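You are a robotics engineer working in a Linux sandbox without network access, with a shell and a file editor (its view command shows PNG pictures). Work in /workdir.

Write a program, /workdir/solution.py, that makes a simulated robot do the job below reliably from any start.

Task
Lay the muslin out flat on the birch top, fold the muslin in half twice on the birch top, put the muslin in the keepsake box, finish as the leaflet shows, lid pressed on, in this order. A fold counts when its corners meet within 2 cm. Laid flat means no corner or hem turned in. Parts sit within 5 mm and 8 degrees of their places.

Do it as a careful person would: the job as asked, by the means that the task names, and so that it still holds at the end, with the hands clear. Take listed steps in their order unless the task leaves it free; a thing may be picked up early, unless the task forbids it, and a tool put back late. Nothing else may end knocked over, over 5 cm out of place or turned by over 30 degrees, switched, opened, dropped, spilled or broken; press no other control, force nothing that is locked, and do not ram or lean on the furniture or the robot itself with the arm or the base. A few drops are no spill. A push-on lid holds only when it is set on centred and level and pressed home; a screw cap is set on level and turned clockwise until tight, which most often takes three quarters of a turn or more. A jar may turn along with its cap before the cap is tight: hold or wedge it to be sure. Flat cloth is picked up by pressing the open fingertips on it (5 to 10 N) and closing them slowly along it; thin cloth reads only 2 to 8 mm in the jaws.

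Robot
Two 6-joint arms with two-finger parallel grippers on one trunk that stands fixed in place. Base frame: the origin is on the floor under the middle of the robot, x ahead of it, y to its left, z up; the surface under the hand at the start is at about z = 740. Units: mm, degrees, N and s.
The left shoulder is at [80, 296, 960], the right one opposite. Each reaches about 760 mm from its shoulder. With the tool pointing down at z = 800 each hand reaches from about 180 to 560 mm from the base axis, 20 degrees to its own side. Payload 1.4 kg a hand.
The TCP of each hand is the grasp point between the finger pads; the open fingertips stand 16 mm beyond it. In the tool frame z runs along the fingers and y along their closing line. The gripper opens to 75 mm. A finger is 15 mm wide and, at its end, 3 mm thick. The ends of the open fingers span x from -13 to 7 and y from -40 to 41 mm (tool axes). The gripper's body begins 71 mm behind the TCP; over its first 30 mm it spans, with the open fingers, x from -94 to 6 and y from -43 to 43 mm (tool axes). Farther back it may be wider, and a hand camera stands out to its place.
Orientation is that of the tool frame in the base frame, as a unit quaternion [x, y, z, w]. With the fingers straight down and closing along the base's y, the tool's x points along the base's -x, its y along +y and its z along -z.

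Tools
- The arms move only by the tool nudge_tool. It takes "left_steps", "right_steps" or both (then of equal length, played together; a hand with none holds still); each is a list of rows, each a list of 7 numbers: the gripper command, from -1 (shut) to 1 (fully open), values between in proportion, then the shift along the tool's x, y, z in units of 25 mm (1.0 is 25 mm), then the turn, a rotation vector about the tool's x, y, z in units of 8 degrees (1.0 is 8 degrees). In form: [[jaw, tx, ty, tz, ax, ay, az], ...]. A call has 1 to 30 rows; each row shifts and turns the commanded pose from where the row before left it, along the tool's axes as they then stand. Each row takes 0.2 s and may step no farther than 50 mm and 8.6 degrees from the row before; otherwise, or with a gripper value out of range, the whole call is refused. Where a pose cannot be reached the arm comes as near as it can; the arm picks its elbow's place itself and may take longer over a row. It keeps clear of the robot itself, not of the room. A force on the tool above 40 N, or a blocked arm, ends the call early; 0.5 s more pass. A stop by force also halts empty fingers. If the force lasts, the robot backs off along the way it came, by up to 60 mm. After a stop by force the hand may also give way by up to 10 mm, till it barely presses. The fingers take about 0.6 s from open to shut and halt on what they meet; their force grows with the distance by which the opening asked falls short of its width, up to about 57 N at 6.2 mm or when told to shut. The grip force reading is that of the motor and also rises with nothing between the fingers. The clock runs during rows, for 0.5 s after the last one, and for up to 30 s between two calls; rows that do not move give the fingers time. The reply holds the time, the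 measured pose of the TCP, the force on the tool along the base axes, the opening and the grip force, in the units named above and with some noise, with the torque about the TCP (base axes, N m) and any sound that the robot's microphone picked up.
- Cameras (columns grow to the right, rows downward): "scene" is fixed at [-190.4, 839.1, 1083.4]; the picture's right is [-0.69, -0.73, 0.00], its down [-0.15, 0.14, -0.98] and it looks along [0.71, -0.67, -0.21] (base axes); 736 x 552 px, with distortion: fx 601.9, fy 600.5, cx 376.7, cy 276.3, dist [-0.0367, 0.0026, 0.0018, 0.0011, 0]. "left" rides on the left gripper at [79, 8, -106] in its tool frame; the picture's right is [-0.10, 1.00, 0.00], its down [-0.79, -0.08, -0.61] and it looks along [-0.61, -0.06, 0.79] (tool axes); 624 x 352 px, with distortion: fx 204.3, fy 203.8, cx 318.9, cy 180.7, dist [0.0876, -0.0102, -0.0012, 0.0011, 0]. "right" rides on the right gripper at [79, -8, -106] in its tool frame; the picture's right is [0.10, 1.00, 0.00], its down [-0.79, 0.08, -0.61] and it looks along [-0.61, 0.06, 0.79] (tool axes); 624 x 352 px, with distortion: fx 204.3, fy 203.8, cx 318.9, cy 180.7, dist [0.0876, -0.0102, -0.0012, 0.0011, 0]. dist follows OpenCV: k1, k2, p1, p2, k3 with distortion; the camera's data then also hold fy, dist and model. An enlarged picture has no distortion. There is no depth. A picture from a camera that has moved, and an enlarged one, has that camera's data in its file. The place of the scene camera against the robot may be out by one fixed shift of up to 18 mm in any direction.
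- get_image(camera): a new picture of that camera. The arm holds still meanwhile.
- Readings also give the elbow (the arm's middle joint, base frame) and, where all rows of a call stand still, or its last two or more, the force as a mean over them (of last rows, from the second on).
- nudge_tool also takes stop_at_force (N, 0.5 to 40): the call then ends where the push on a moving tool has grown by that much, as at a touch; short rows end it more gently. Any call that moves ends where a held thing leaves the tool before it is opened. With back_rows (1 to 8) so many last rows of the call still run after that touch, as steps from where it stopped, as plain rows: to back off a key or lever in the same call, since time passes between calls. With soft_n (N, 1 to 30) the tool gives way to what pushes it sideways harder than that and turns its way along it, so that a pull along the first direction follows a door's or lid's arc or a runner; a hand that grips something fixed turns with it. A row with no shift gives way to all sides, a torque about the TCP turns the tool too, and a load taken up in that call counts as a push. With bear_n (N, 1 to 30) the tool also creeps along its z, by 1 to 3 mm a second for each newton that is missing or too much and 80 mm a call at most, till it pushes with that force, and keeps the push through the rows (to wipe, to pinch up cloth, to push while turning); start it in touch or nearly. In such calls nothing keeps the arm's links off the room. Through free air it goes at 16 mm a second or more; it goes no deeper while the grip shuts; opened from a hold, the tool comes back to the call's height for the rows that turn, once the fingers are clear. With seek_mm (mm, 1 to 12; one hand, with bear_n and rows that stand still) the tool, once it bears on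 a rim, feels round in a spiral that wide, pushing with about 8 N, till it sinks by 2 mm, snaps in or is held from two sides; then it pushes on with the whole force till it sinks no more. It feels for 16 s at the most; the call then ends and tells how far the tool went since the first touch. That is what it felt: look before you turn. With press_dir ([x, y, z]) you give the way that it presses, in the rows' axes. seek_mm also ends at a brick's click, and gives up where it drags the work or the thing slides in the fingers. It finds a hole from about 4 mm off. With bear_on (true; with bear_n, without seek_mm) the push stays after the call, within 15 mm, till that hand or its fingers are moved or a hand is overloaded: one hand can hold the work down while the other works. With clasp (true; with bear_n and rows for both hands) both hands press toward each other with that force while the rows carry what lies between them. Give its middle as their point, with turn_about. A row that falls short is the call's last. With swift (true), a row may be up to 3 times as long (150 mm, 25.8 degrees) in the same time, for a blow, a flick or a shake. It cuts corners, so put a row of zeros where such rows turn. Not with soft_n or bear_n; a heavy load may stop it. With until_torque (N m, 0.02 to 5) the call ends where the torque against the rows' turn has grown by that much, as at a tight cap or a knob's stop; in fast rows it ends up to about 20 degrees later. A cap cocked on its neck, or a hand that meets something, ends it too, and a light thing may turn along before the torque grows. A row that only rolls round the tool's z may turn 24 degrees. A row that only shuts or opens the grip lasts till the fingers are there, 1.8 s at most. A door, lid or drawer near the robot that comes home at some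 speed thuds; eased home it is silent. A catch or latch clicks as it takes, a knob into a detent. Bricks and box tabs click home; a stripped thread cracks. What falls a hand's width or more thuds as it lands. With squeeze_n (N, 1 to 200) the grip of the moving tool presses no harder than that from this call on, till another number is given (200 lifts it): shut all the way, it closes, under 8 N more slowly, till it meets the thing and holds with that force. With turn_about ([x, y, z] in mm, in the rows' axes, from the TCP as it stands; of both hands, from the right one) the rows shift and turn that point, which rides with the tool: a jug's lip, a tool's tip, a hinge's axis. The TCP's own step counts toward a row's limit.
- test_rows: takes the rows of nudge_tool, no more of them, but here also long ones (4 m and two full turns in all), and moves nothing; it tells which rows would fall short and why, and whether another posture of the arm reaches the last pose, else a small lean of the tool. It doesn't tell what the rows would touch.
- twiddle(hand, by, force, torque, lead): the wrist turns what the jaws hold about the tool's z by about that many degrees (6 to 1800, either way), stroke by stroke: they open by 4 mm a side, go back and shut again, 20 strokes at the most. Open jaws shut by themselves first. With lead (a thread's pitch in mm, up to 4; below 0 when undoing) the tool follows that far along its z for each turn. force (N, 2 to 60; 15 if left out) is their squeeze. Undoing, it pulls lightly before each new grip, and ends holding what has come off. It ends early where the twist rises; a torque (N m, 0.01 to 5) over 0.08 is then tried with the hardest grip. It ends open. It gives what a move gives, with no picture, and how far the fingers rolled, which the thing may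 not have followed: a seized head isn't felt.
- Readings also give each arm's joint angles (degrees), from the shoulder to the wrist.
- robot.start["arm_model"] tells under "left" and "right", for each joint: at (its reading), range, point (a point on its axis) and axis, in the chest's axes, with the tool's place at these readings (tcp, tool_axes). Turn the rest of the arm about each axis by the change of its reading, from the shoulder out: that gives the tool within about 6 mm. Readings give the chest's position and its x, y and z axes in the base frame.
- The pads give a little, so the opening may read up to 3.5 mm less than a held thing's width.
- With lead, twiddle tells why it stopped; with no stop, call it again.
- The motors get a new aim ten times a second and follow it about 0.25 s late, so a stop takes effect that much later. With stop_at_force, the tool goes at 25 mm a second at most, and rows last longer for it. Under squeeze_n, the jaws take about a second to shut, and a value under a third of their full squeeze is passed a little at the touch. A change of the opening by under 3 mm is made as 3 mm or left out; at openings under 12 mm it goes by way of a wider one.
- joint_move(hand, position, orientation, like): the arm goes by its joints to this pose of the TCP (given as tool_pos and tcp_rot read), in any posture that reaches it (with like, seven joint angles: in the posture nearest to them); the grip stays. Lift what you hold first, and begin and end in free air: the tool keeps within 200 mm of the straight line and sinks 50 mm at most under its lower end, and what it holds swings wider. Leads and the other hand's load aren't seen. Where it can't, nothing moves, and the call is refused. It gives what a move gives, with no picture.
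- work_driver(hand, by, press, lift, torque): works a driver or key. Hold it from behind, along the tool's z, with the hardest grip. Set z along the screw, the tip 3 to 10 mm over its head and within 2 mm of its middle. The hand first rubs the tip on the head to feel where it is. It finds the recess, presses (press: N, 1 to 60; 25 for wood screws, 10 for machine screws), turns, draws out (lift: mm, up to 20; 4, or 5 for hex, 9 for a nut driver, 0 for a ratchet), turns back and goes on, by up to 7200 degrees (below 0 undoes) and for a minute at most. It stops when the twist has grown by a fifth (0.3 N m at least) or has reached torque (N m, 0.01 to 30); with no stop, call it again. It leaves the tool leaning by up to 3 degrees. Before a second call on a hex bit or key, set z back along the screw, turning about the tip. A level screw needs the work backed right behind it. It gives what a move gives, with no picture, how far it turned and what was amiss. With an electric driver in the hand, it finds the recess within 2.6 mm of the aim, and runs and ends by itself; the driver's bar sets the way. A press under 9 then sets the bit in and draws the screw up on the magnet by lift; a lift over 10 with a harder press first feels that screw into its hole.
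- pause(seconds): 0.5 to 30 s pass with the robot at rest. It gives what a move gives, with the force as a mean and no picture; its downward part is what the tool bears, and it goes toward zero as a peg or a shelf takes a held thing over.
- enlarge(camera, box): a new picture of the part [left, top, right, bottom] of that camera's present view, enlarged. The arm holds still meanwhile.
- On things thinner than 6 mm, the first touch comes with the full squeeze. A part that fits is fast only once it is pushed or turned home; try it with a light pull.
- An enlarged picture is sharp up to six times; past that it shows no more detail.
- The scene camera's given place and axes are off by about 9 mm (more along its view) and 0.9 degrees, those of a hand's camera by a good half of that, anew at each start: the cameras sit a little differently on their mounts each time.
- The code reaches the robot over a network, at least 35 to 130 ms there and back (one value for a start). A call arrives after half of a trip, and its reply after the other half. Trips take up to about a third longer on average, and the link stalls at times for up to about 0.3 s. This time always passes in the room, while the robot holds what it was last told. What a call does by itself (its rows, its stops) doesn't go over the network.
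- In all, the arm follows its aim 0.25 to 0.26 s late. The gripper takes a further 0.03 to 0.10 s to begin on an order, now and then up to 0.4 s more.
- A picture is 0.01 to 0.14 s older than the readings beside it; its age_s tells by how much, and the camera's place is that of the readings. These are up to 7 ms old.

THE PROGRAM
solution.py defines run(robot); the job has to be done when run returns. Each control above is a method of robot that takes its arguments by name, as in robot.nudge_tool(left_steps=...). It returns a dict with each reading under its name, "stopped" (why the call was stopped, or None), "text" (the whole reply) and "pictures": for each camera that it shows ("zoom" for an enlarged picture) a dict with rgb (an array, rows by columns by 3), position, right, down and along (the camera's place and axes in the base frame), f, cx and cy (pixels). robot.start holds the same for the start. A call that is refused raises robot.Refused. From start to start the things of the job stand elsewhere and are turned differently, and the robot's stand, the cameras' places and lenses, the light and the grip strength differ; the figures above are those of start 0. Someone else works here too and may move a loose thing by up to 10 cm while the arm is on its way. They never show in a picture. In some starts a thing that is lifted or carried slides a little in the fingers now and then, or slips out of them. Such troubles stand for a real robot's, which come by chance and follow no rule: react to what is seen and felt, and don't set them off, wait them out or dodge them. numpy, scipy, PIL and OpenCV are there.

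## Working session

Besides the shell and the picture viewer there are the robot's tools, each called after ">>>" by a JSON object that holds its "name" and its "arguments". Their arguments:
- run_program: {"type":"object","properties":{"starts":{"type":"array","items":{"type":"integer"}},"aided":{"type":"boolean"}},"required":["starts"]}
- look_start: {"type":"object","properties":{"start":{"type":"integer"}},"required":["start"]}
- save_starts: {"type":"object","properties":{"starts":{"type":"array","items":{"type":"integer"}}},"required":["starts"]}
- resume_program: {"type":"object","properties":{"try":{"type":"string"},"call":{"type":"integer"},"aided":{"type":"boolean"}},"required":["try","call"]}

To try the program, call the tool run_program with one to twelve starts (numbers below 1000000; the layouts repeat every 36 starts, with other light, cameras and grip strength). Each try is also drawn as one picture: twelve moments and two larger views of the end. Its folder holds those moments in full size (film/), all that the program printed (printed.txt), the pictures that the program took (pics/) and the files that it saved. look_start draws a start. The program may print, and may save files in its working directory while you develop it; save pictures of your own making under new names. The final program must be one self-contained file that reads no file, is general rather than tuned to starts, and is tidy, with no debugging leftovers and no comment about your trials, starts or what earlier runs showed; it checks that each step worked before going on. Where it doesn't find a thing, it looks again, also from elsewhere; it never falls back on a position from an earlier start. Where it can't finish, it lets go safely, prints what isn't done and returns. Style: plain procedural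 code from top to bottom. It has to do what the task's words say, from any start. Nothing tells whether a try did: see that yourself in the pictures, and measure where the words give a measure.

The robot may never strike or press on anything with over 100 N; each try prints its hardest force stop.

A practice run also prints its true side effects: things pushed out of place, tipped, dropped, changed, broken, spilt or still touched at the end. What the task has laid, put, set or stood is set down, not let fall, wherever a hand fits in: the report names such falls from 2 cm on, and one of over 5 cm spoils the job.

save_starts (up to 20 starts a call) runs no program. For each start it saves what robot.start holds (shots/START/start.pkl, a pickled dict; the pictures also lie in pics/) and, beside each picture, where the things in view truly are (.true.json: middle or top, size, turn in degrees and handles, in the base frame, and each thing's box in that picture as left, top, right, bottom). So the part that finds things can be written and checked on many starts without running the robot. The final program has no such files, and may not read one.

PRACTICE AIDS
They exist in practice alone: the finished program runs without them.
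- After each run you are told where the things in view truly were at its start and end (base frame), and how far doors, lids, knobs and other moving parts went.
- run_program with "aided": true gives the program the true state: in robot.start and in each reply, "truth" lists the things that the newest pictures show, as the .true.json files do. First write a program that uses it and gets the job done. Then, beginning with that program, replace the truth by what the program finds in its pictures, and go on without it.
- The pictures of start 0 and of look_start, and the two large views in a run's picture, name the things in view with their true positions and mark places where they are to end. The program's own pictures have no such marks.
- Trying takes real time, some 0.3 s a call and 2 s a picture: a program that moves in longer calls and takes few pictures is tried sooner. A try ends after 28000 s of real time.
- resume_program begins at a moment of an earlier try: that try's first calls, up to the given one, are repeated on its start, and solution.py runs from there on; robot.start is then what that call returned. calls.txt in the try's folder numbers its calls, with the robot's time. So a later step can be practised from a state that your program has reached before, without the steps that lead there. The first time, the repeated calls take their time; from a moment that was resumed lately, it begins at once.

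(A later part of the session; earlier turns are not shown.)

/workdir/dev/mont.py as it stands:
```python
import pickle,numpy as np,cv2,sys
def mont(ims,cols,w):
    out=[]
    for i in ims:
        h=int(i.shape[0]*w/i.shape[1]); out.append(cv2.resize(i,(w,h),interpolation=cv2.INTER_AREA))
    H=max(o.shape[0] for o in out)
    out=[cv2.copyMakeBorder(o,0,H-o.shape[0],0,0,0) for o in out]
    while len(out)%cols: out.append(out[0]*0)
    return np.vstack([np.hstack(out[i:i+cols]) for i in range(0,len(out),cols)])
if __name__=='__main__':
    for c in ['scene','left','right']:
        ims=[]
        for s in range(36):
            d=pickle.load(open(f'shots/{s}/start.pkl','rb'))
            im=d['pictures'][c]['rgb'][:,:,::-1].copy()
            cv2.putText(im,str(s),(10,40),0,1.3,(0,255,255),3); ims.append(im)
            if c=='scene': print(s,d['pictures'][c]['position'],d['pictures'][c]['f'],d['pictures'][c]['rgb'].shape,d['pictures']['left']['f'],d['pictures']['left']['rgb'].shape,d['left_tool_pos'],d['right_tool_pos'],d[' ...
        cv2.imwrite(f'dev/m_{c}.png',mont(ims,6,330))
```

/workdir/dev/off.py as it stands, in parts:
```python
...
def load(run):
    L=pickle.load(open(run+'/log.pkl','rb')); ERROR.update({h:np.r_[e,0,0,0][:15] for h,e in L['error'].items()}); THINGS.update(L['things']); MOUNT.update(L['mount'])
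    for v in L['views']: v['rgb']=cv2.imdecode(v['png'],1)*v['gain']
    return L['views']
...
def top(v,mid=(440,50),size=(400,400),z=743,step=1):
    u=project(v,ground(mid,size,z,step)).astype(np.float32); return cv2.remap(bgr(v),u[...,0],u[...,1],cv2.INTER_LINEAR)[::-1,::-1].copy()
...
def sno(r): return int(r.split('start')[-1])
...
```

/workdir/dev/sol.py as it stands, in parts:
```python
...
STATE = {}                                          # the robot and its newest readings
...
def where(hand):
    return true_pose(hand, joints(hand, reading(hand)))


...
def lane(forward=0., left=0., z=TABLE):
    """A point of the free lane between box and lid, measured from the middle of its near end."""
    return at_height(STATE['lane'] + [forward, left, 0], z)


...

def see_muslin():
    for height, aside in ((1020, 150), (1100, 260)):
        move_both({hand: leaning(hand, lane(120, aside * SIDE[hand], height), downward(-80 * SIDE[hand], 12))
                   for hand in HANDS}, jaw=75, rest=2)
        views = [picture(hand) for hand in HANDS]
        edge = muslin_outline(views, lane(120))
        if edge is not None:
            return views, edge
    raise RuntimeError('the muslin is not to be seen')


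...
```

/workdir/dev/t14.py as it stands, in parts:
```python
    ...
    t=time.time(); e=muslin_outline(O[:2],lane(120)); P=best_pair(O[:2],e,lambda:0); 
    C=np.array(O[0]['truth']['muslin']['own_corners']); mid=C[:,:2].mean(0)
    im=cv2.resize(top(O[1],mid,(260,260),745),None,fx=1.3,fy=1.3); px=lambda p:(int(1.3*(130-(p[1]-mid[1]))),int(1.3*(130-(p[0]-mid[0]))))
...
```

View /workdir/dev/a.png

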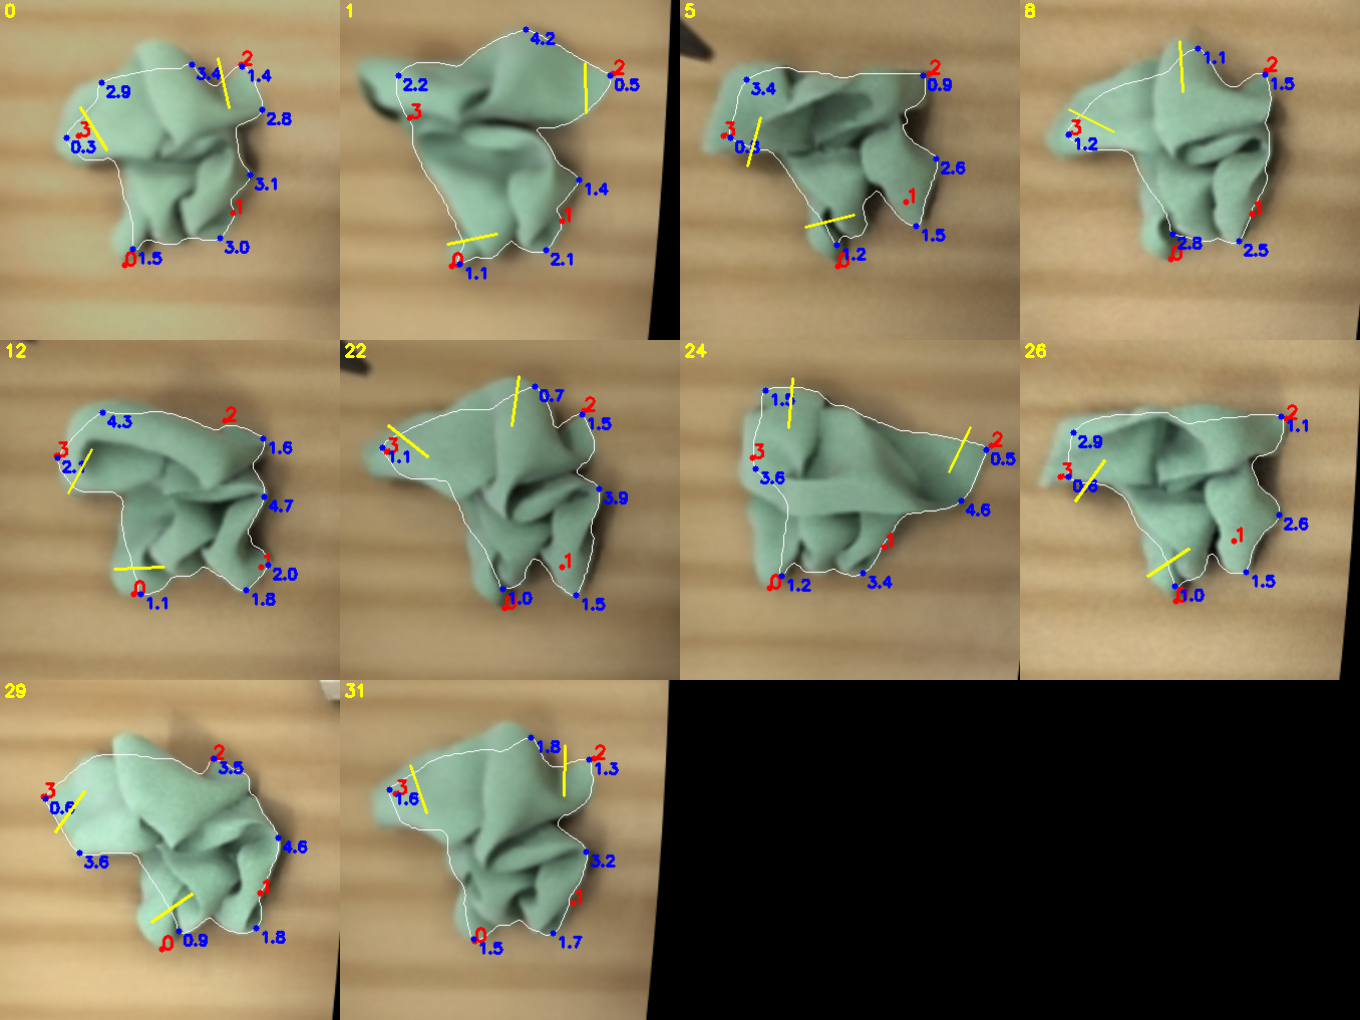

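>>> {"name": "run_program", "arguments": {"starts": [0,8,12,22,26,31,29,1,5,15,33,24], "aided": true}}

```text
start 0: the program ran to its end; ended at 367 s after 275 calls; force stops 0; side effects: none; picture: runs/017_start0/film.png
truly, at the start (base frame, mm): muslin middle [444.0, 51.0, 758.0], its own corners [[354.0, 88.0, 747.0], [394.0, 5.0, 741.0], [508.0, -1.0, 742.0], [453.0, 124.0, 741.0]], 21% lying open; birch top top [536.0, -5.0, 740.0], turned -90.0 degrees; keepsake box inside top [375.0, 315.0, 744.0], turned -90.0 degrees; little tray middle [563.0, -230.0, 756.0], turned -98.0 degrees; tooth tin middle [582.0, -390.0, 757.0], turned 61.0 degrees; toy brick middle [463.0, -378.0, 758.0], turned -91.0 degrees; keepsake lid middle [376.0, -148.0, 769.0], turned -102.0 degrees; room light switch middle [300.0, -483.0, 1150.0], slid to -0.0 (shut 0.0, open 4.0); keepsake box middle [375.0, 315.0, 775.0], turned -90.0 degrees; lid board middle [434.0, -245.0, 743.0], turned -98.0 degrees
truly, at the end (base frame, mm): muslin middle [316.0, 66.0, 745.0], its own corners [[334.0, -108.0, 762.0], [322.0, -1.0, 741.0], [245.0, 240.0, 745.0], [462.0, 114.0, 751.0]], 63% lying open; birch top top [536.0, -5.0, 740.0], turned -90.0 degrees; keepsake box inside top [371.0, 368.0, 744.0], turned -91.0 degrees; little tray middle [564.0, -230.0, 756.0], turned -98.0 degrees; tooth tin middle [582.0, -390.0, 757.0], turned 61.0 degrees; toy brick middle [463.0, -378.0, 758.0], turned -92.0 degrees; keepsake lid middle [313.0, -243.0, 769.0], turned -89.0 degrees; keepsake box middle [371.0, 368.0, 775.0], turned -91.0 degrees; lid board middle [434.0, -245.0, 743.0], turned -98.0 degrees
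truly, parts that move: room light switch slides from 0 (shut) to 4 (open) mm: -0 at the start, -0 to -0 on the way, -0 at the end; pink kit box left front ear turns from 90 (shut) to 0 (open) degrees: -0 at the start, -0 to -0 on the way, -0 at the end; pink kit box left back ear turns from 90 (shut) to 0 (open) degrees: 0 at the start, 0 to 0 on the way, 0 at the end; pink kit box left lid wing turns from 90 (shut) to 0 (open) degrees: 0 at the start, 0 to 0 on the way, 0 at the end; pink kit box left side turns from 90 (shut) to 0 (open) degrees: -0 at the start, -0 to -0 on the way, -0 at the end; pink kit box front wall turns from 90 (shut) to 0 (open) degrees: -0 at the start, -0 to -0 on the way, -0 at the end; pink kit box lid turns from 90 (shut) to 0 (open) degrees: -0 at the start, -0 to -0 on the way, -0 at the end; pink kit box back wall turns from 90 (shut) to 0 (open) degrees: -0 at the start, -0 to -0 on the way, -0 at the end

start 8: the program ran to its end; ended at 367 s after 291 calls; force stops 0; side effects: none; picture: runs/017_start8/film.png
truly, at the start (base frame, mm): muslin middle [442.0, 42.0, 759.0], its own corners [[354.0, 62.0, 745.0], [389.0, 0.0, 741.0], [499.0, -11.0, 741.0], [450.0, 140.0, 741.0]], 22% lying open; birch top top [536.0, -5.0, 740.0], turned -90.0 degrees; keepsake box inside top [375.0, 315.0, 744.0], turned -90.0 degrees; little tray middle [590.0, -187.0, 756.0], turned 88.0 degrees; tooth tin middle [554.0, -401.0, 758.0], turned -119.0 degrees; toy brick middle [599.0, -337.0, 758.0], turned -117.0 degrees; keepsake lid middle [413.0, -205.0, 769.0], turned 0.0 degrees; keepsake box middle [375.0, 315.0, 775.0], turned -90.0 degrees; lid board middle [461.0, -268.0, 743.0], turned -91.0 degrees
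truly, at the end (base frame, mm): muslin middle [317.0, 86.0, 744.0], its own corners [[257.0, 219.0, 751.0], [286.0, -44.0, 751.0], [319.0, -47.0, 749.0], [288.0, 215.0, 752.0]], 45% lying open; birch top top [536.0, -5.0, 740.0], turned -90.0 degrees; keepsake box inside top [373.0, 367.0, 744.0], turned -90.0 degrees; little tray middle [590.0, -187.0, 756.0], turned 88.0 degrees; tooth tin middle [554.0, -401.0, 758.0], turned -119.0 degrees; toy brick middle [599.0, -337.0, 758.0], turned -117.0 degrees; keepsake lid middle [312.0, -240.0, 769.0], turned 0.0 degrees; keepsake box middle [373.0, 367.0, 775.0], turned -90.0 degrees; lid board middle [461.0, -268.0, 743.0], turned -91.0 degrees; room light switch middle [300.0, -483.0, 1150.0], slid to -0.0 (shut 0.0, open 4.0)
truly, parts that move: room light switch slides from 0 (shut) to 4 (open) mm: -0 at the start, -0 to -0 on the way, -0 at the end

start 12: the program ran to its end; ended at 374 s after 282 calls; force stops 0; side effects: none; picture: runs/017_start12/film.png
truly, at the start (base frame, mm): muslin middle [470.0, 42.0, 763.0], its own corners [[390.0, 89.0, 741.0], [411.0, -9.0, 740.0], [523.0, 19.0, 741.0], [496.0, 148.0, 741.0]], 23% lying open; birch top top [536.0, -5.0, 740.0], turned -90.0 degrees; keepsake box inside top [375.0, 315.0, 744.0], turned -90.0 degrees; little tray middle [580.0, -253.0, 756.0], turned -91.0 degrees; tooth tin middle [574.0, -395.0, 758.0], turned -91.0 degrees; toy brick middle [472.0, -402.0, 758.0], turned -91.0 degrees; keepsake lid middle [403.0, -177.0, 769.0], turned -72.0 degrees; room light switch middle [300.0, -483.0, 1150.0], slid to -0.0 (shut 0.0, open 4.0); keepsake box middle [375.0, 315.0, 775.0], turned -90.0 degrees; lid board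 middle [454.0, -283.0, 743.0], turned -91.0 degrees
truly, at the end (base frame, mm): muslin middle [360.0, 84.0, 744.0], its own corners [[413.0, -59.0, 741.0], [239.0, -35.0, 747.0], [242.0, 230.0, 741.0], [449.0, 185.0, 749.0]], 78% lying open; birch top top [536.0, -5.0, 740.0], turned -90.0 degrees; keepsake box inside top [375.0, 366.0, 744.0], turned -90.0 degrees; little tray middle [580.0, -253.0, 756.0], turned -91.0 degrees; tooth tin middle [574.0, -395.0, 758.0], turned -91.0 degrees; toy brick middle [472.0, -402.0, 758.0], turned -91.0 degrees; keepsake lid middle [312.0, -241.0, 768.0], turned -89.0 degrees; keepsake box middle [375.0, 366.0, 775.0], turned -90.0 degrees; lid board middle [454.0, -283.0, 743.0], turned -91.0 degrees; room light switch middle [300.0, -483.0, 1150.0], slid to -0.0 (shut 0.0, open 4.0)
truly, parts that move: room light switch slides from 0 (shut) to 4 (open) mm: -0 at the start, -0 to -0 on the way, -0 at the end

start 22: the program ran to its end; ended at 435 s after 294 calls; force stops 0; side effects: none; picture: runs/017_start22/film.png
truly, at the start (base frame, mm): muslin middle [480.0, 44.0, 760.0], its own corners [[392.0, 55.0, 746.0], [423.0, 11.0, 741.0], [543.0, -6.0, 742.0], [512.0, 146.0, 741.0]], 23% lying open; birch top top [536.0, -5.0, 740.0], turned -90.0 degrees; keepsake box inside top [375.0, 315.0, 744.0], turned -90.0 degrees; little tray middle [582.0, -243.0, 756.0], turned -89.0 degrees; tooth tin middle [545.0, -422.0, 756.0], turned -76.0 degrees; toy brick middle [389.0, -373.0, 758.0], turned -166.0 degrees; keepsake lid middle [369.0, -190.0, 768.0], turned -80.0 degrees; lid board middle [456.0, -277.0, 743.0], turned -89.0 degrees; keepsake box middle [375.0, 315.0, 775.0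], turned -90.0 degrees
truly, at the end (base frame, mm): muslin middle [315.0, 49.0, 745.0], its own corners [[379.0, -114.0, 750.0], [232.0, -13.0, 741.0], [259.0, 211.0, 762.0], [451.0, 128.0, 746.0]], 67% lying open; birch top top [536.0, -5.0, 740.0], turned -90.0 degrees; keepsake box inside top [374.0, 380.0, 744.0], turned -93.0 degrees; little tray middle [582.0, -243.0, 756.0], turned -89.0 degrees; tooth tin middle [545.0, -422.0, 756.0], turned -76.0 degrees; toy brick middle [389.0, -373.0, 758.0], turned -166.0 degrees; keepsake lid middle [314.0, -224.0, 768.0], turned -89.0 degrees; keepsake box middle [374.0, 380.0, 775.0], turned -93.0 degrees; lid board middle [456.0, -277.0, 743.0], turned -89.0 degrees; room light switch middle [300.0, -483.0, 1150.0], slid to -0.0 (shut 0.0, open 4.0); leaflet middle [736.0, -267.0, 873.0], turned -90.0 degrees
truly, parts that move: room light switch slides from 0 (shut) to 4 (open) mm: -0 at the start, -0 to -0 on the way, -0 at the end

start 26: the program ran to its end; ended at 391 s after 286 calls; force stops 0; side effects: none; picture: runs/017_start26/film.png
truly, at the start (base frame, mm): muslin middle [486.0, 31.0, 763.0], its own corners [[399.0, 41.0, 744.0], [445.0, -4.0, 741.0], [539.0, -44.0, 748.0], [494.0, 129.0, 743.0]], 21% lying open; birch top top [536.0, -5.0, 740.0], turned -90.0 degrees; keepsake box inside top [375.0, 315.0, 744.0], turned -90.0 degrees; little tray middle [599.0, -212.0, 755.0], turned 87.0 degrees; tooth tin middle [599.0, -374.0, 757.0], turned -76.0 degrees; toy brick middle [502.0, -390.0, 758.0], turned -15.0 degrees; keepsake lid middle [388.0, -153.0, 769.0], turned 66.0 degrees; keepsake box middle [375.0, 315.0, 775.0], turned -90.0 degrees; lid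 board middle [433.0, -262.0, 743.0], turned -90.0 degrees; pink baby t-shirt middle [741.0, 88.0, 770.0], its own corners (two of the hem, then the upper outer ends) [[681.0, 52.0, 742.0], [722.0, 73.0, 741.0], [817.0, 38.0, 744.0], [698.0, 179.0, 741.0]], the middle of its top edge [816.0, 132.0, 749.0], 24% lying open
truly, at the end (base frame, mm): muslin middle [362.0, 77.0, 743.0], its own corners [[258.0, -55.0, 742.0], [459.0, -64.0, 741.0], [471.0, 209.0, 741.0], [267.0, 204.0, 744.0]], 81% lying open; birch top top [536.0, -5.0, 740.0], turned -90.0 degrees; keepsake box inside top [375.0, 366.0, 744.0], turned -90.0 degrees; little tray middle [599.0, -212.0, 755.0], turned 87.0 degrees; tooth tin middle [599.0, -374.0, 757.0], turned -76.0 degrees; toy brick middle [502.0, -390.0, 758.0], turned -15.0 degrees; keepsake lid middle [312.0, -244.0, 769.0], turned 90.0 degrees; keepsake box middle [375.0, 366.0, 775.0], turned -90.0 degrees; lid board middle [433.0, -262.0, 743.0], turned -90.0 degrees; room light switch middle [300.0, -483.0, 1150.0], slid to -0.0 (shut 0.0, open 4.0)
truly, parts that move: room light switch slides from 0 (shut) to 4 (open) mm: -0 at the start, -0 to -0 on the way, -0 at the end

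start 31: the program ran to its end; ended at 331 s after 245 calls; force stops 0; side effects: none; picture: runs/017_start31/film.png
truly, at the start (base frame, mm): muslin middle [441.0, 32.0, 762.0], its own corners [[361.0, 60.0, 741.0], [390.0, -15.0, 741.0], [501.0, -31.0, 741.0], [474.0, 121.0, 741.0]], 23% lying open; birch top top [536.0, -5.0, 740.0], turned -90.0 degrees; keepsake box inside top [375.0, 315.0, 744.0], turned -90.0 degrees; little tray middle [562.0, -208.0, 756.0], turned -82.0 degrees; tooth tin middle [590.0, -371.0, 758.0], turned -149.0 degrees; toy brick middle [471.0, -403.0, 752.0], turned 97.0 degrees; keepsake lid middle [390.0, -238.0, 769.0], turned -82.0 degrees; keepsake box middle [375.0, 315.0, 775.0], turned -90.0 degrees; lid board middle [441.0, -256.0, 743.0], turned -82.0 degrees
truly, at the end (base frame, mm): muslin middle [278.0, 86.0, 746.0], its own corners [[270.0, 227.0, 749.0], [298.0, -27.0, 741.0], [372.0, -31.0, 742.0], [321.0, 229.0, 741.0]], 44% lying open; birch top top [536.0, -5.0, 740.0], turned -90.0 degrees; keepsake box inside top [374.0, 370.0, 744.0], turned -91.0 degrees; little tray middle [562.0, -208.0, 756.0], turned -82.0 degrees; tooth tin middle [590.0, -371.0, 758.0], turned -149.0 degrees; toy brick middle [471.0, -403.0, 752.0], turned 97.0 degrees; keepsake lid middle [312.0, -241.0, 769.0], turned -90.0 degrees; keepsake box middle [374.0, 370.0, 775.0], turned -91.0 degrees; lid board middle [441.0, -256.0, 743.0], turned -82.0 degrees; leaflet middle [741.0, -236.0, 873.0], turned -90.0 degrees; room light switch middle [300.0, -483.0, 1150.0], slid to -0.0 (shut 0.0, open 4.0)
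truly, parts that move: room light switch slides from 0 (shut) to 4 (open) mm: -0 at the start, -0 to -0 on the way, -0 at the end

start 29: the program ran to its end; ended at 380 s after 256 calls; force stops 0; side effects: none; picture: runs/017_start29/film.png
truly, at the start (base frame, mm): muslin middle [473.0, 27.0, 759.0], its own corners [[389.0, 49.0, 745.0], [432.0, -26.0, 741.0], [535.0, 10.0, 741.0], [506.0, 140.0, 741.0]], 24% lying open; birch top top [536.0, -5.0, 740.0], turned -90.0 degrees; keepsake box inside top [375.0, 315.0, 744.0], turned -90.0 degrees; little tray middle [608.0, -179.0, 755.0], turned -89.0 degrees; tooth tin middle [568.0, -394.0, 758.0], turned -88.0 degrees; toy brick middle [510.0, -414.0, 758.0], turned 73.0 degrees; keepsake lid middle [430.0, -158.0, 769.0], turned 174.0 degrees; keepsake box middle [375.0, 315.0, 775.0], turned -90.0 degrees; lid board middle [443.0, -288.0, 743.0], turned -88.0 degrees
truly, at the end (base frame, mm): muslin middle [341.0, 79.0, 745.0], its own corners [[480.0, -39.0, 741.0], [418.0, 192.0, 751.0], [239.0, 207.0, 763.0], [260.0, -41.0, 766.0]], 74% lying open; birch top top [536.0, -5.0, 740.0], turned -90.0 degrees; keepsake box inside top [375.0, 366.0, 744.0], turned -90.0 degrees; little tray middle [608.0, -179.0, 755.0], turned -89.0 degrees; tooth tin middle [568.0, -394.0, 758.0], turned -88.0 degrees; toy brick middle [510.0, -414.0, 758.0], turned 73.0 degrees; keepsake lid middle [311.0, -241.0, 768.0], turned 180.0 degrees; keepsake box middle [375.0, 366.0, 775.0], turned -90.0 degrees; lid board middle [443.0, -288.0, 743.0], turned -88.0 degrees; room light switch middle [300.0, -483.0, 1150.0], slid to -0.0 (shut 0.0, open 4.0)
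truly, parts that move: room light switch slides from 0 (shut) to 4 (open) mm: -0 at the start, -0 to -0 on the way, -0 at the end

start 1: the program ran to its end; ended at 382 s after 279 calls; force stops 0; side effects: none; picture: runs/017_start1/film.png
truly, at the start (base frame, mm): muslin middle [498.0, 35.0, 757.0], its own corners [[409.0, 68.0, 747.0], [444.0, -17.0, 741.0], [557.0, -56.0, 743.0], [523.0, 100.0, 742.0]], 26% lying open; birch top top [536.0, -5.0, 740.0], turned -90.0 degrees; keepsake box inside top [375.0, 315.0, 744.0], turned -90.0 degrees; little tray middle [573.0, -213.0, 756.0], turned -110.0 degrees; tooth tin middle [591.0, -372.0, 758.0], turned -119.0 degrees; toy brick middle [407.0, -381.0, 758.0], turned 104.0 degrees; keepsake lid middle [345.0, -224.0, 769.0], turned -7.0 degrees; keepsake box middle [375.0, 315.0, 775.0], turned -90.0 degrees; lid board middle [435.0, -260.0, 743.0], turned -91.0 degrees
truly, at the end (base frame, mm): muslin middle [359.0, 78.0, 742.0], its own corners [[443.0, 212.0, 747.0], [256.0, 185.0, 754.0], [237.0, -57.0, 741.0], [450.0, -55.0, 741.0]], 84% lying open; birch top top [536.0, -5.0, 740.0], turned -90.0 degrees; keepsake box inside top [366.0, 371.0, 744.0], turned -91.0 degrees; little tray middle [573.0, -213.0, 756.0], turned -110.0 degrees; tooth tin middle [591.0, -372.0, 758.0], turned -119.0 degrees; toy brick middle [407.0, -381.0, 758.0], turned 104.0 degrees; keepsake lid middle [314.0, -232.0, 769.0], turned 0.0 degrees; keepsake box middle [366.0, 371.0, 775.0], turned -91.0 degrees; lid board middle [435.0, -260.0, 743.0], turned -91.0 degrees
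truly, parts that move: pink kit box left back ear turns from 90 (shut) to 0 (open) degrees: 0 at the start, 0 to 0 on the way, 0 at the end; pink kit box left lid wing turns from 90 (shut) to 0 (open) degrees: 0 at the start, 0 to 0 on the way, 0 at the end; pink kit box left front ear turns from 90 (shut) to 0 (open) degrees: -0 at the start, -0 to -0 on the way, -0 at the end; pink kit box left side turns from 90 (shut) to 0 (open) degrees: -0 at the start, -0 to -0 on the way, -0 at the end; pink kit box front wall turns from 90 (shut) to 0 (open) degrees: -0 at the start, -0 to -0 on the way, -0 at the end; pink kit box wall top turns from 90 (shut) to 0 (open) degrees: -0 at the start, -0 to -0 on the way, -0 at the end; pink kit box back wall turns from 90 (shut) to 0 (open) degrees: -0 at the start, -0 to -0 on the way, -0 at the end; pink kit box lid turns from 90 (shut) to 0 (open) degrees: -0 at the start, -0 to -0 on the way, -0 at the end

start 5: the program ran to its end; ended at 405 s after 276 calls; force stops 0; side effects: none; picture: runs/017_start5/film.png
truly, at the start (base frame, mm): muslin middle [499.0, -53.0, 762.0], its own corners [[408.0, -51.0, 745.0], [457.0, -103.0, 741.0], [556.0, -121.0, 747.0], [508.0, 37.0, 741.0]], 21% lying open; birch top top [536.0, -105.0, 740.0], turned -90.0 degrees; keepsake box inside top [375.0, 215.0, 744.0], turned -90.0 degrees; little tray middle [582.0, -334.0, 756.0], turned -92.0 degrees; tooth tin middle [530.0, -485.0, 758.0], turned 79.0 degrees; toy brick middle [609.0, -488.0, 758.0], turned 168.0 degrees; keepsake lid middle [389.0, -266.0, 769.0], turned 14.0 degrees; keepsake box middle [375.0, 215.0, 775.0], turned -90.0 degrees; lid board middle [455.0, -361.0, 743.0], turned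 -92.0 degrees
truly, at the end (base frame, mm): muslin middle [444.0, 0.0, 752.0], its own corners [[311.0, -56.0, 748.0], [469.0, -43.0, 742.0], [521.0, 116.0, 741.0], [419.0, 50.0, 742.0]], 35% lying open; birch top top [536.0, -105.0, 740.0], turned -90.0 degrees; keepsake box inside top [360.0, 280.0, 744.0], turned -94.0 degrees; little tray middle [582.0, -334.0, 756.0], turned -92.0 degrees; tooth tin middle [530.0, -485.0, 758.0], turned 79.0 degrees; toy brick middle [609.0, -488.0, 758.0], turned 167.0 degrees; keepsake lid middle [313.0, -342.0, 769.0], turned 0.0 degrees; keepsake box middle [360.0, 280.0, 775.0], turned -94.0 degrees; lid board middle [455.0, -361.0, 743.0], turned -92.0 degrees

start 15: the program ran to its end; ended at 358 s after 272 calls; force stops 1, the hardest at 46 N; side effects: none; picture: runs/017_start15/film.png
truly, at the start (base frame, mm): muslin middle [418.0, 49.0, 760.0], its own corners [[330.0, 61.0, 746.0], [362.0, 12.0, 741.0], [499.0, -8.0, 741.0], [436.0, 132.0, 741.0]], 24% lying open; birch top top [486.0, -5.0, 740.0], turned -90.0 degrees; keepsake box inside top [325.0, 315.0, 744.0], turned -90.0 degrees; little tray middle [532.0, -231.0, 756.0], turned 86.0 degrees; tooth tin middle [491.0, -408.0, 758.0], turned -28.0 degrees; toy brick middle [400.0, -401.0, 758.0], turned -76.0 degrees; keepsake lid middle [344.0, -251.0, 769.0], turned -87.0 degrees; room light switch middle [250.0, -483.0, 1150.0], slid to -0.0 (shut 0.0, open 4.0); keepsake box middle [325.0, 315.0, 775.0], turned -90.0 degrees; lid board middle [393.0, -274.0, 743.0], turned -87.0 degrees; pink baby t-shirt middle [691.0, 88.0, 770.0], its own corners (two of the hem, then the upper outer ends) [[631.0, 52.0, 742.0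], [672.0, 73.0, 741.0], [767.0, 38.0, 744.0], [648.0, 179.0, 741.0]], the middle of its top edge [766.0, 132.0, 749.0], 24% lying open; leaflet middle [696.0, -280.0, 873.0], turned -91.0 degrees
truly, at the end (base frame, mm): muslin middle [376.0, 70.0, 744.0], its own corners [[495.0, -67.0, 744.0], [279.0, -57.0, 741.0], [239.0, 198.0, 755.0], [481.0, 177.0, 741.0]], 87% lying open; birch top top [486.0, -5.0, 740.0], turned -90.0 degrees; keepsake box inside top [323.0, 368.0, 744.0], turned -90.0 degrees; little tray middle [533.0, -231.0, 756.0], turned 86.0 degrees; tooth tin middle [491.0, -408.0, 758.0], turned -28.0 degrees; toy brick middle [400.0, -401.0, 758.0], turned -76.0 degrees; keepsake lid middle [370.0, -253.0, 769.0], turned -87.0 degrees; keepsake box middle [323.0, 368.0, 775.0], turned -90.0 degrees; lid board middle [394.0, -274.0, 743.0], turned -87.0 degrees; leaflet middle [696.0, -280.0, 873.0], turned -91.0 degrees; pink baby t-shirt middle [691.0, 88.0, 770.0], its own corners (two of the hem, then the upper outer ends) [[631.0, 52.0, 742.0], [672.0, 73.0, 741.0], [767.0, 38.0, 744.0], [648.0, 179.0, 741.0]], the middle of its top edge [766.0, 132.0, 749.0], 24% lying open; leaflet middle [699.0, 470.0, 873.0], turned -90.0 degrees
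truly, parts that move: room light switch slides from 0 (shut) to 4 (open) mm: -0 at the start, -0 to -0 on the way, -0 at the end; pink kit box lid turns from 90 (shut) to 0 (open) degrees: -0 at the start, -0 to -0 on the way, -0 at the end; pink kit box lid flap turns from 90 (shut) to 0 (open) degrees: 0 at the start, 0 to 0 on the way, 0 at the end

start 33: the program ran to its end; ended at 55 s after 41 calls; force stops 0; side effects: keep lid is still touched; picture: runs/017_start33/film.png
truly, at the start (base frame, mm): muslin middle [388.0, 41.0, 758.0], its own corners [[286.0, 65.0, 744.0], [332.0, -32.0, 741.0], [446.0, -41.0, 742.0], [432.0, 124.0, 741.0]], 27% lying open; birch top top [436.0, -5.0, 740.0], turned -90.0 degrees; keepsake box inside top [275.0, 315.0, 744.0], turned -90.0 degrees; little tray middle [465.0, -157.0, 756.0], turned -91.0 degrees; tooth tin middle [466.0, -319.0, 758.0], turned -78.0 degrees; toy brick middle [326.0, -409.0, 756.0], turned -111.0 degrees; keepsake lid middle [266.0, -228.0, 769.0], turned -173.0 degrees; keepsake box middle [275.0, 315.0, 775.0], turned -90.0 degrees; lid board middle [338.0, -264.0, 743.0], turned -90.0 degrees; pink baby t-shirt middle [641.0, 88.0, 770.0], its own corners (two of the hem, then the upper outer ends) [[581.0, 52.0, 742.0], [622.0, 73.0, 741.0], [717.0, 38.0, 744.0], [598.0, 179.0, 741.0]], the middle of its top edge [716.0, 132.0, 749.0], 24% lying open; leaflet middle [641.0, -280.0, 873.0], turned -90.0 degrees; leaflet middle [649.0, 470.0, 873.0], turned -90.0 degrees
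truly, at the end (base frame, mm): muslin middle [388.0, 41.0, 758.0], its own corners [[286.0, 65.0, 744.0], [332.0, -32.0, 741.0], [446.0, -41.0, 742.0], [432.0, 124.0, 741.0]], 27% lying open; birch top top [436.0, -5.0, 740.0], turned -90.0 degrees; keepsake box inside top [275.0, 315.0, 744.0], turned -90.0 degrees; little tray middle [465.0, -157.0, 756.0], turned -91.0 degrees; tooth tin middle [466.0, -319.0, 758.0], turned -78.0 degrees; keepsake lid middle [248.0, -241.0, 810.0], turned -179.0 degrees; lid board middle [338.0, -264.0, 743.0], turned -90.0 degrees; keepsake box middle [275.0, 315.0, 775.0], turned -90.0 degrees; leaflet middle [641.0, -280.0, 873.0], turned -90.0 degrees; leaflet middle [649.0, 470.0, 873.0], turned -90.0 degrees
truly, parts that move: room light switch slides from 0 (shut) to 4 (open) mm: -0 at the start, -0 to -0 on the way, -0 at the end
EXC RuntimeError: the right hand cannot reach [ 207. -254.  780.]

start 24: the program ran to its end; ended at 392 s after 288 calls; force stops 0; side effects: none; picture: runs/017_start24/film.png
truly, at the start (base frame, mm): muslin middle [409.0, -50.0, 759.0], its own corners [[326.0, 11.0, 745.0], [357.0, -77.0, 742.0], [435.0, -159.0, 741.0], [426.0, 24.0, 740.0]], 24% lying open; keepsake box inside top [375.0, 215.0, 744.0], turned -90.0 degrees; little tray middle [568.0, -363.0, 756.0], turned -98.0 degrees; tooth tin middle [547.0, -517.0, 758.0], turned -102.0 degrees; toy brick middle [487.0, -509.0, 758.0], turned 159.0 degrees; keepsake lid middle [394.0, -347.0, 769.0], turned -98.0 degrees; room light switch middle [300.0, -583.0, 1150.0], slid to -0.0 (shut 0.0, open 4.0); keepsake box middle [375.0, 215.0, 775.0], turned -90.0 degrees; lid board middle [438.0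, -378.0, 743.0], turned -98.0 degrees
truly, at the end (base frame, mm): muslin middle [344.0, 20.0, 743.0], its own corners [[430.0, 164.0, 741.0], [506.0, -68.0, 741.0], [263.0, -149.0, 754.0], [267.0, 96.0, 750.0]], 82% lying open; birch top top [536.0, -105.0, 740.0], turned -90.0 degrees; keepsake box inside top [368.0, 274.0, 744.0], turned -92.0 degrees; little tray middle [568.0, -363.0, 756.0], turned -98.0 degrees; tooth tin middle [547.0, -517.0, 758.0], turned -102.0 degrees; toy brick middle [487.0, -509.0, 758.0], turned 159.0 degrees; keepsake lid middle [311.0, -342.0, 769.0], turned -90.0 degrees; keepsake box middle [368.0, 274.0, 775.0], turned -92.0 degrees; lid board middle [438.0, -378.0, 743.0], turned -98.0 degrees; leaflet middle [731.0, -363.0, 873.0], turned -90.0 degrees; room light switch middle [300.0, -583.0, 1150.0], slid to -0.0 (shut 0.0, open 4.0)
truly, parts that move: room light switch slides from 0 (shut) to 4 (open) mm: -0 at the start, -0 to -0 on the way, -0 at the end
```

```bash
cd /workdir/dev; cat > vlook.py <<'E'
from off import *
R=[f'../runs/{int(sys.argv[1]):03d}_start{k}' for k in sys.argv[2].split(',')]; N=int(sys.argv[3]) if len(sys.argv)>3 else 6; A=int(sys.argv[4]) if len(sys.argv)>4 else 0
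ims=[]
for r in R:
    V=load(r); st=pickle.load(open(r+'/log.pkl','rb'))['state']; STATE.update(st); mid=lane(120)
    O=[v for v in V if 'see_muslin' in v['tag']]; row=[]
    for k in range(2*A,len(O)-1,2):
        a,b=(top(v,mid,(440,440)) for v in O[k:k+2]); im=np.where((a.max(2)>70)[...,None],a,b).copy()
        px=lambda p:(int(220-(p[1]-mid[1])),int(220-(p[0]-mid[0])))
        m=O[k]['truth'].get('muslin',{})
        for j,c in enumerate(m.get('own_corners',[])): cv2.circle(im,px(c),4,(0,0,255),-1); cv2.putText(im,str(j),px(c),0,1,(0,0,255),2)
        cv2.putText(im,f"{sno(r)}.{k//2} {m.get('lies_open')}",(4,32),0,1.2,(0,255,255),3); row.append(im)
    ims+=(row+[np.zeros((441,441,3),np.uint8)]*N)[:N]
cv2.imwrite('a.png',mont(ims,N,1380//N))
E
OMP_NUM_THREADS=1 python3 vlook.py 17 0,8,12,22,26,31,29,1,5,15,24 11; cd ..; grep -h "shut " runs/017_start*/out.txt | grep dt | awk '{print $4}' | sort | uniq -c; for v in 0 1 2; do grep -h "  shut $v" runs/017_start*/out.txt | cut -d']' -f2- | head -14 | tr '\n' ';' | sed 's/shut//g;s/  */ /g'; echo; done
```

```text
     41 0
     40 1
     40 2
 0 dt 2.3 [(1.9, 57.1), (1.6, 57.3)]; 0 dt 2.2 [(1.6, 57.3), (1.6, 56.5)]; 0 dt 2.3 [(1.9, 57.7)]; 0 dt 2.0 [(1.9, 47.6), (2.2, 57.0)]; 0 dt 6.8 [(1.8, 55.3), (1.8, 0.4)]; 0 dt 6.6 [(4.2, 17.9), (3.0, 7.9)]; 0 dt 2.4 [(0.0, 37.8), (1.8, 54.8)]; 0 dt 1.8 [(1.8, 58.2), (1.9, 58.2)]; 0 dt 2.3 [(1.8, 57.8), (1.8, 58.0)]; 0 dt 6.6 [(1.9, 53.8), (2.1, 53.0)]; 0 dt 11.7 [(1.8, 58.0), (1.9, 57.9)]; 0 dt 6.9 [(1.7, 51.7), (0.0, 40.0)]; 0 dt 6.8 [(2.3, 52.3), (1.7, 51.9)]; 0 dt 7.2 [(1.7, 52.1), (0.9, 51.8)];
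 1 dt 1.8 [(1.9, 57.2), (1.9, 56.9)]; 1 dt 1.8 [(1.9, 56.9)]; 1 dt 2.0 [(1.9, 57.5), (2.5, 47.6)]; 1 dt 1.8 [(2.5, 46.5), (0.3, 57.0)]; 1 dt 1.8 [(2.1, 54.8), (1.8, 52.9)]; 1 dt 1.2 [(1.8, 54.7), (1.8, 54.8)]; 1 dt 1.2 [(1.8, 54.6), (1.8, 54.9)]; 1 dt 5.6 [(4.5, 17.4), (2.1, 54.7)]; 1 dt 1.7 [(1.8, 57.9), (1.8, 58.0)]; 1 dt 1.7 [(1.8, 57.8), (1.4, 58.2)]; 1 dt 1.7 [(1.6, 58.3), (2.1, 58.1)]; 1 dt 5.6 [(2.3, 15.4), (2.6, 33.2)]; 1 dt 1.0 [(2.0, 51.9), (0.0, 39.3)]; 1 dt 1.0 [(2.0, 52.1), (2.0, 52.3)];
 2 dt 1.8 [(1.9, 57.4), (1.6, 57.3)]; 2 dt 1.8 [(1.9, 57.3), (1.9, 56.9)]; 2 dt 1.7 [(2.2, 56.6), (2.2, 56.7)]; 2 dt 1.6 [(1.5, 37.0), (1.8, 55.2)]; 2 dt 1.0 [(2.1, 55.1), (1.8, 55.0)]; 2 dt 1.0 [(2.1, 54.9), (2.1, 55.0)]; 2 dt 5.6 [(7.5, 6.4), (1.8, 55.2)]; 2 dt 1.1 [(1.3, 58.1), (1.8, 57.9)]; 2 dt 1.8 [(1.6, 57.8), (1.6, 57.9)]; 2 dt 1.8 [(1.8, 58.0), (1.8, 58.1)]; 2 dt 1.7 [(1.9, 58.2), (1.8, 58.2)]; 2 dt 1.2 [(1.7, 52.1), (1.4, 52.7)]; 2 dt 1.0 [(1.7, 52.3), (0.0, 49.4)]; 2 dt 1.0 [(2.0, 52.3), (1.7, 52.0)];
```

View /workdir/dev/a.png

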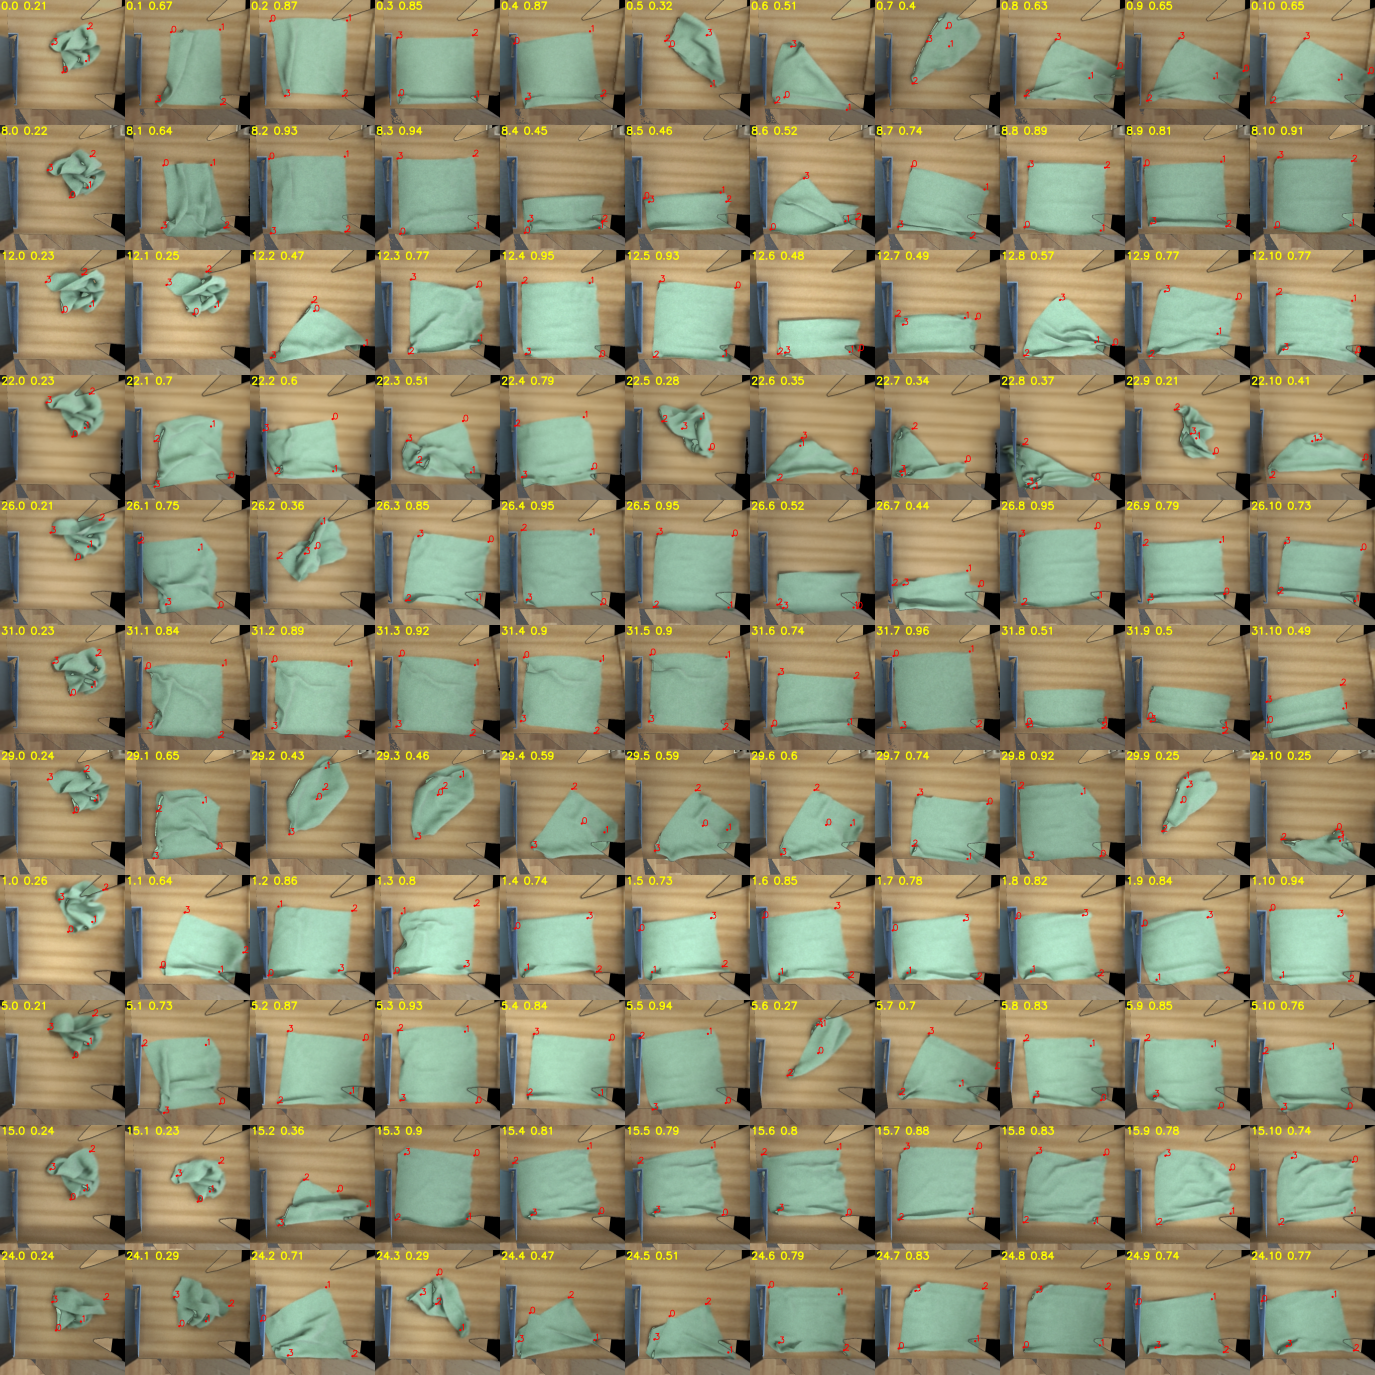

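```bash
cd /workdir; grep -v "  down\|tips\|variant" runs/017_start26/out.txt | cut -c1-200 | sed -n '5,200p' | sed 's/ {}//' | head -100
```

```text
[54 t69] box [377.9 368.2 739.9] [375. 365. 775.]
[58 t74] look 0 muslin (399,41,4) (445,-4,1) (539,-44,8) (494,129,3) 0.21 826.0
[58 t74] pair (array([496.1, 114.4, 756.2]), -126, 32) (array([417.5,  41.4, 755.7]), 34, 38)
[63 t82]   shut 1 dt 1.8 [(1.6, 57.1), (1.6, 57.2)]
[64 t83]   lifted [(1.6, 57.0), (1.6, 56.8)]
[75 t94]   span 182 [(1.6, 56.7), (1.6, 56.6)]
[75 t94] hang muslin (418,-11,281) (400,33,76) (518,212,92) (440,184,269) 0.13 1036.0
[78 t99] laid muslin (276,-12,16) (439,47,1) (492,243,4) (293,181,5) 0.61 773.0
[78 t99]   tcp [293.6 175.8 762.6] [294.1   3.  765.6]
[84 t105] look 1 muslin (230,-22,5) (434,47,1) (458,258,5) (241,163,1) 0.75 775.0
[84 t105] fetch
[90 t116]   shut 2 dt 2.0 [(1.6, 57.2)]
[98 t130] look 2 muslin (439,77,1) (526,55,1) (404,210,4) (420,114,1) 0.36 795.0
[98 t130] pair (array([411.1, 192.2, 756.5]), 3, 8) (array([533.9,  52.7, 755.7]), 83, 38)
[103 t146]   shut 0 dt 9.1 [(1.6, 57.0), (2.0, 57.1)]
[104 t147]   lifted [(1.6, 56.8), (2.0, 57.2)]
[109 t154]   span 188 [(1.6, 56.6), (2.0, 56.8)]
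[109 t154] hang muslin (449,-76,58) (438,-39,266) (438,183,294) (413,155,48) 0.13 1034.0
[112 t160] laid muslin (484,-103,7) (301,-39,21) (292,182,27) (519,146,0) 0.8 778.0
[112 t160]   tcp [293.  179.7 762. ] [297.    2.  766.4]
[118 t166] look 3 muslin (462,-93,7) (258,-53,9) (255,198,30) (482,155,0) 0.85 770.0
[118 t166] pair (array([476.2, 149.6, 756.5]), -85, 8) (array([457.6, -74.4, 756.5]), 75, 8)
[123 t174]   shut 1 dt 1.8 [(1.6, 57.3), (1.6, 57.3)]
[124 t175]   lifted [(1.6, 57.2), (1.6, 57.2)]
[129 t181]   span 232 [(1.6, 57.1), (1.6, 56.9)]
[129 t181] hang muslin (429,-34,282) (416,-28,34) (431,224,21) (437,213,268) 0.08 1032.0
[132 t187] laid muslin (287,-36,20) (504,-10,4) (535,228,1) (291,212,4) 0.87 767.0
[132 t187]   tcp [292.3 200.6 761.2] [292.3 -24.  763.1]
[138 t193] look 4 muslin (241,-49,1) (488,-13,1) (503,231,1) (257,213,13) 0.95 754.0
[138 t193] pair (array([493.9, 212.3, 756.5]), -78, 8) (array([498.5,   5.1, 756.7]), 82, 20)
[144 t201]   shut 2 dt 1.8 [(1.6, 56.5), (1.6, 56.9)]
[145 t202]   lifted [(1.6, 56.9), (1.6, 57.1)]
[150 t208]   span 214 [(1.6, 56.9), (1.6, 57.3)]
[150 t208] hang muslin (428,-72,36) (442,-52,278) (444,208,267) (424,183,44) 0.09 1036.0
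[153 t214] laid muslin (511,-78,9) (295,-52,9) (295,208,3) (516,185,1) 0.85 764.0
[153 t214]   tcp [291.4 191.4 760.9] [293.1 -13.9 763.9]
[159 t220] look 5 muslin (483,-72,10) (230,-58,21) (232,206,13) (489,193,1) 0.95 761.0
[159 t220] FLAT
[159 t220] MARK flat5
[165 t233]   shut 0 dt 7.1 [(1.6, 57.4), (1.2, 57.0)]
[166 t234] f1 pinched muslin (474,-62,14) (243,-55,21) (251,209,12) (477,189,3) 0.89 761.0
[170 t239] laid muslin (232,-61,12) (232,-58,9) (241,212,0) (253,193,6) 0.46 760.0
[170 t239]   tcp [251.  175.6 762.3] [239.9 -45.9 762.3]
[171 t240] ERR the left hand cannot reach [205. 192. 761.]
[176 t245] look 6 muslin (228,-71,11) (230,-58,6) (240,211,3) (228,191,14) 0.52 758.0
[176 t245] pair (array([343.3, 190.7, 756.5]), -79, 8) (array([347.7, -44.9, 756.5]), 81, 8)
[181 t252]   shut 1 dt 1.9 [(2.0, 56.9), (2.0, 57.1)]
[182 t254]   lifted [(2.0, 57.4), (2.0, 56.8)]
[188 t261]   span 244 [(2.0, 57.1), (1.6, 57.5)]
[188 t261] hang muslin (356,-17,211) (420,-24,152) (428,243,192) (411,209,181) 0.16 1033.0
[191 t267] laid muslin (344,-58,1) (357,-26,3) (354,241,1) (337,207,9) 0.34 767.0
[191 t267]   tcp [293.9 206.7 761.4] [291.9 -29.3 762.8]
[197 t273] look 7 muslin (305,-59,1) (360,-18,1) (309,245,1) (310,207,1) 0.44 775.0
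[197 t273] pair (array([300.9, 229.7, 756.5]), -68, 8) (array([348.6,  -0.5, 756.5]), 92, 8)
[203 t281]   shut 2 dt 2.0 [(1.6, 57.3), (1.6, 57.2)]
[204 t282]   lifted [(1.6, 57.4), (1.6, 57.1)]
[210 t289]   span 245 [(1.6, 57.0), (1.6, 57.1)]
[210 t289] hang muslin (434,-39,21) (439,-47,262) (436,219,270) (435,213,52) 0.07 1027.0
[213 t295] laid muslin (533,-51,1) (294,-48,5) (290,218,4) (519,214,1) 0.87 760.0
[213 t295]   tcp [292.  208.9 760.7] [292.  -30.7 763.2]
[219 t301] look 8 muslin (509,-29,1) (265,-39,15) (242,229,13) (482,237,1) 0.95 755.0
[219 t301] pair (array([478.7, 214.8, 756.5]), -75, 8) (array([498.6, -13.7, 756.7]), 85, 14)
[224 t314]   shut 0 dt 6.8 [(1.6, 57.3), (1.6, 57.0)]
[225 t315]   lifted [(1.6, 57.1), (1.6, 57.5)]
[231 t321]   span 241 [(1.6, 56.6), (1.6, 57.2)]
[231 t321] hang muslin (436,-46,266) (423,-26,38) (429,239,45) (437,224,267) 0.09 1023.0
[234 t327] laid muslin (291,-49,5) (465,-33,1) (484,233,1) (291,223,4) 0.76 759.0
[234 t327]   tcp [292.3 205.2 760.7] [291.3 -30.2 761.4]
[240 t333] look 9 muslin (278,-42,3) (461,-29,1) (450,242,1) (257,225,3) 0.79 756.0
[240 t333] pair (array([449.7, 241.2, 756.5]), -76, 8) (array([464.5, -11.5, 756.5]), 84, 8)
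[246 t341]   shut 1 dt 2.0 [(1.6, 56.5), (1.6, 57.2)]
[247 t343]   lifted [(1.6, 56.9), (1.6, 57.5)]
[255 t351]   span 262 [(1.6, 56.7), (1.6, 56.7)]
[255 t351] hang muslin (417,-59,52) (435,-53,258) (433,219,254) (424,202,63) 0.1 1019.0
[258 t356] laid muslin (461,-66,1) (285,-58,4) (294,203,1) (465,203,3) 0.7 756.0
[258 t356]   tcp [292.2 214.6 761. ] [292.4 -39.4 762. ]
[264 t362] look 10 muslin (434,-85,1) (253,-63,3) (281,207,2) (457,184,3) 0.73 758.0
[264 t362] pair (array([460.9, 165.9, 756.5]), -85, 8) (array([440. , -69.4, 756.5]), 75, 8)
[270 t371]   shut 2 dt 2.0 [(2.0, 56.8), (2.0, 57.4)]
[271 t372]   lifted [(2.0, 57.2), (2.0, 57.5)]
[277 t379]   span 242 [(2.0, 57.2), (2.0, 57.0)]
[277 t379] hang muslin (433,-48,273) (421,-48,58) (423,219,46) (439,211,273) 0.1 1025.0
[280 t384] laid muslin (288,-50,15) (477,-55,1) (486,218,1) (292,209,10) 0.74 761.0
[280 t384]   tcp [292.7 206.1 761.3] [291.8 -29.8 763.2]
[286 t391] look end muslin (258,-55,2) (459,-64,1) (471,209,1) (267,204,4) 0.81 755.0
[286 t391] end; real 752
```

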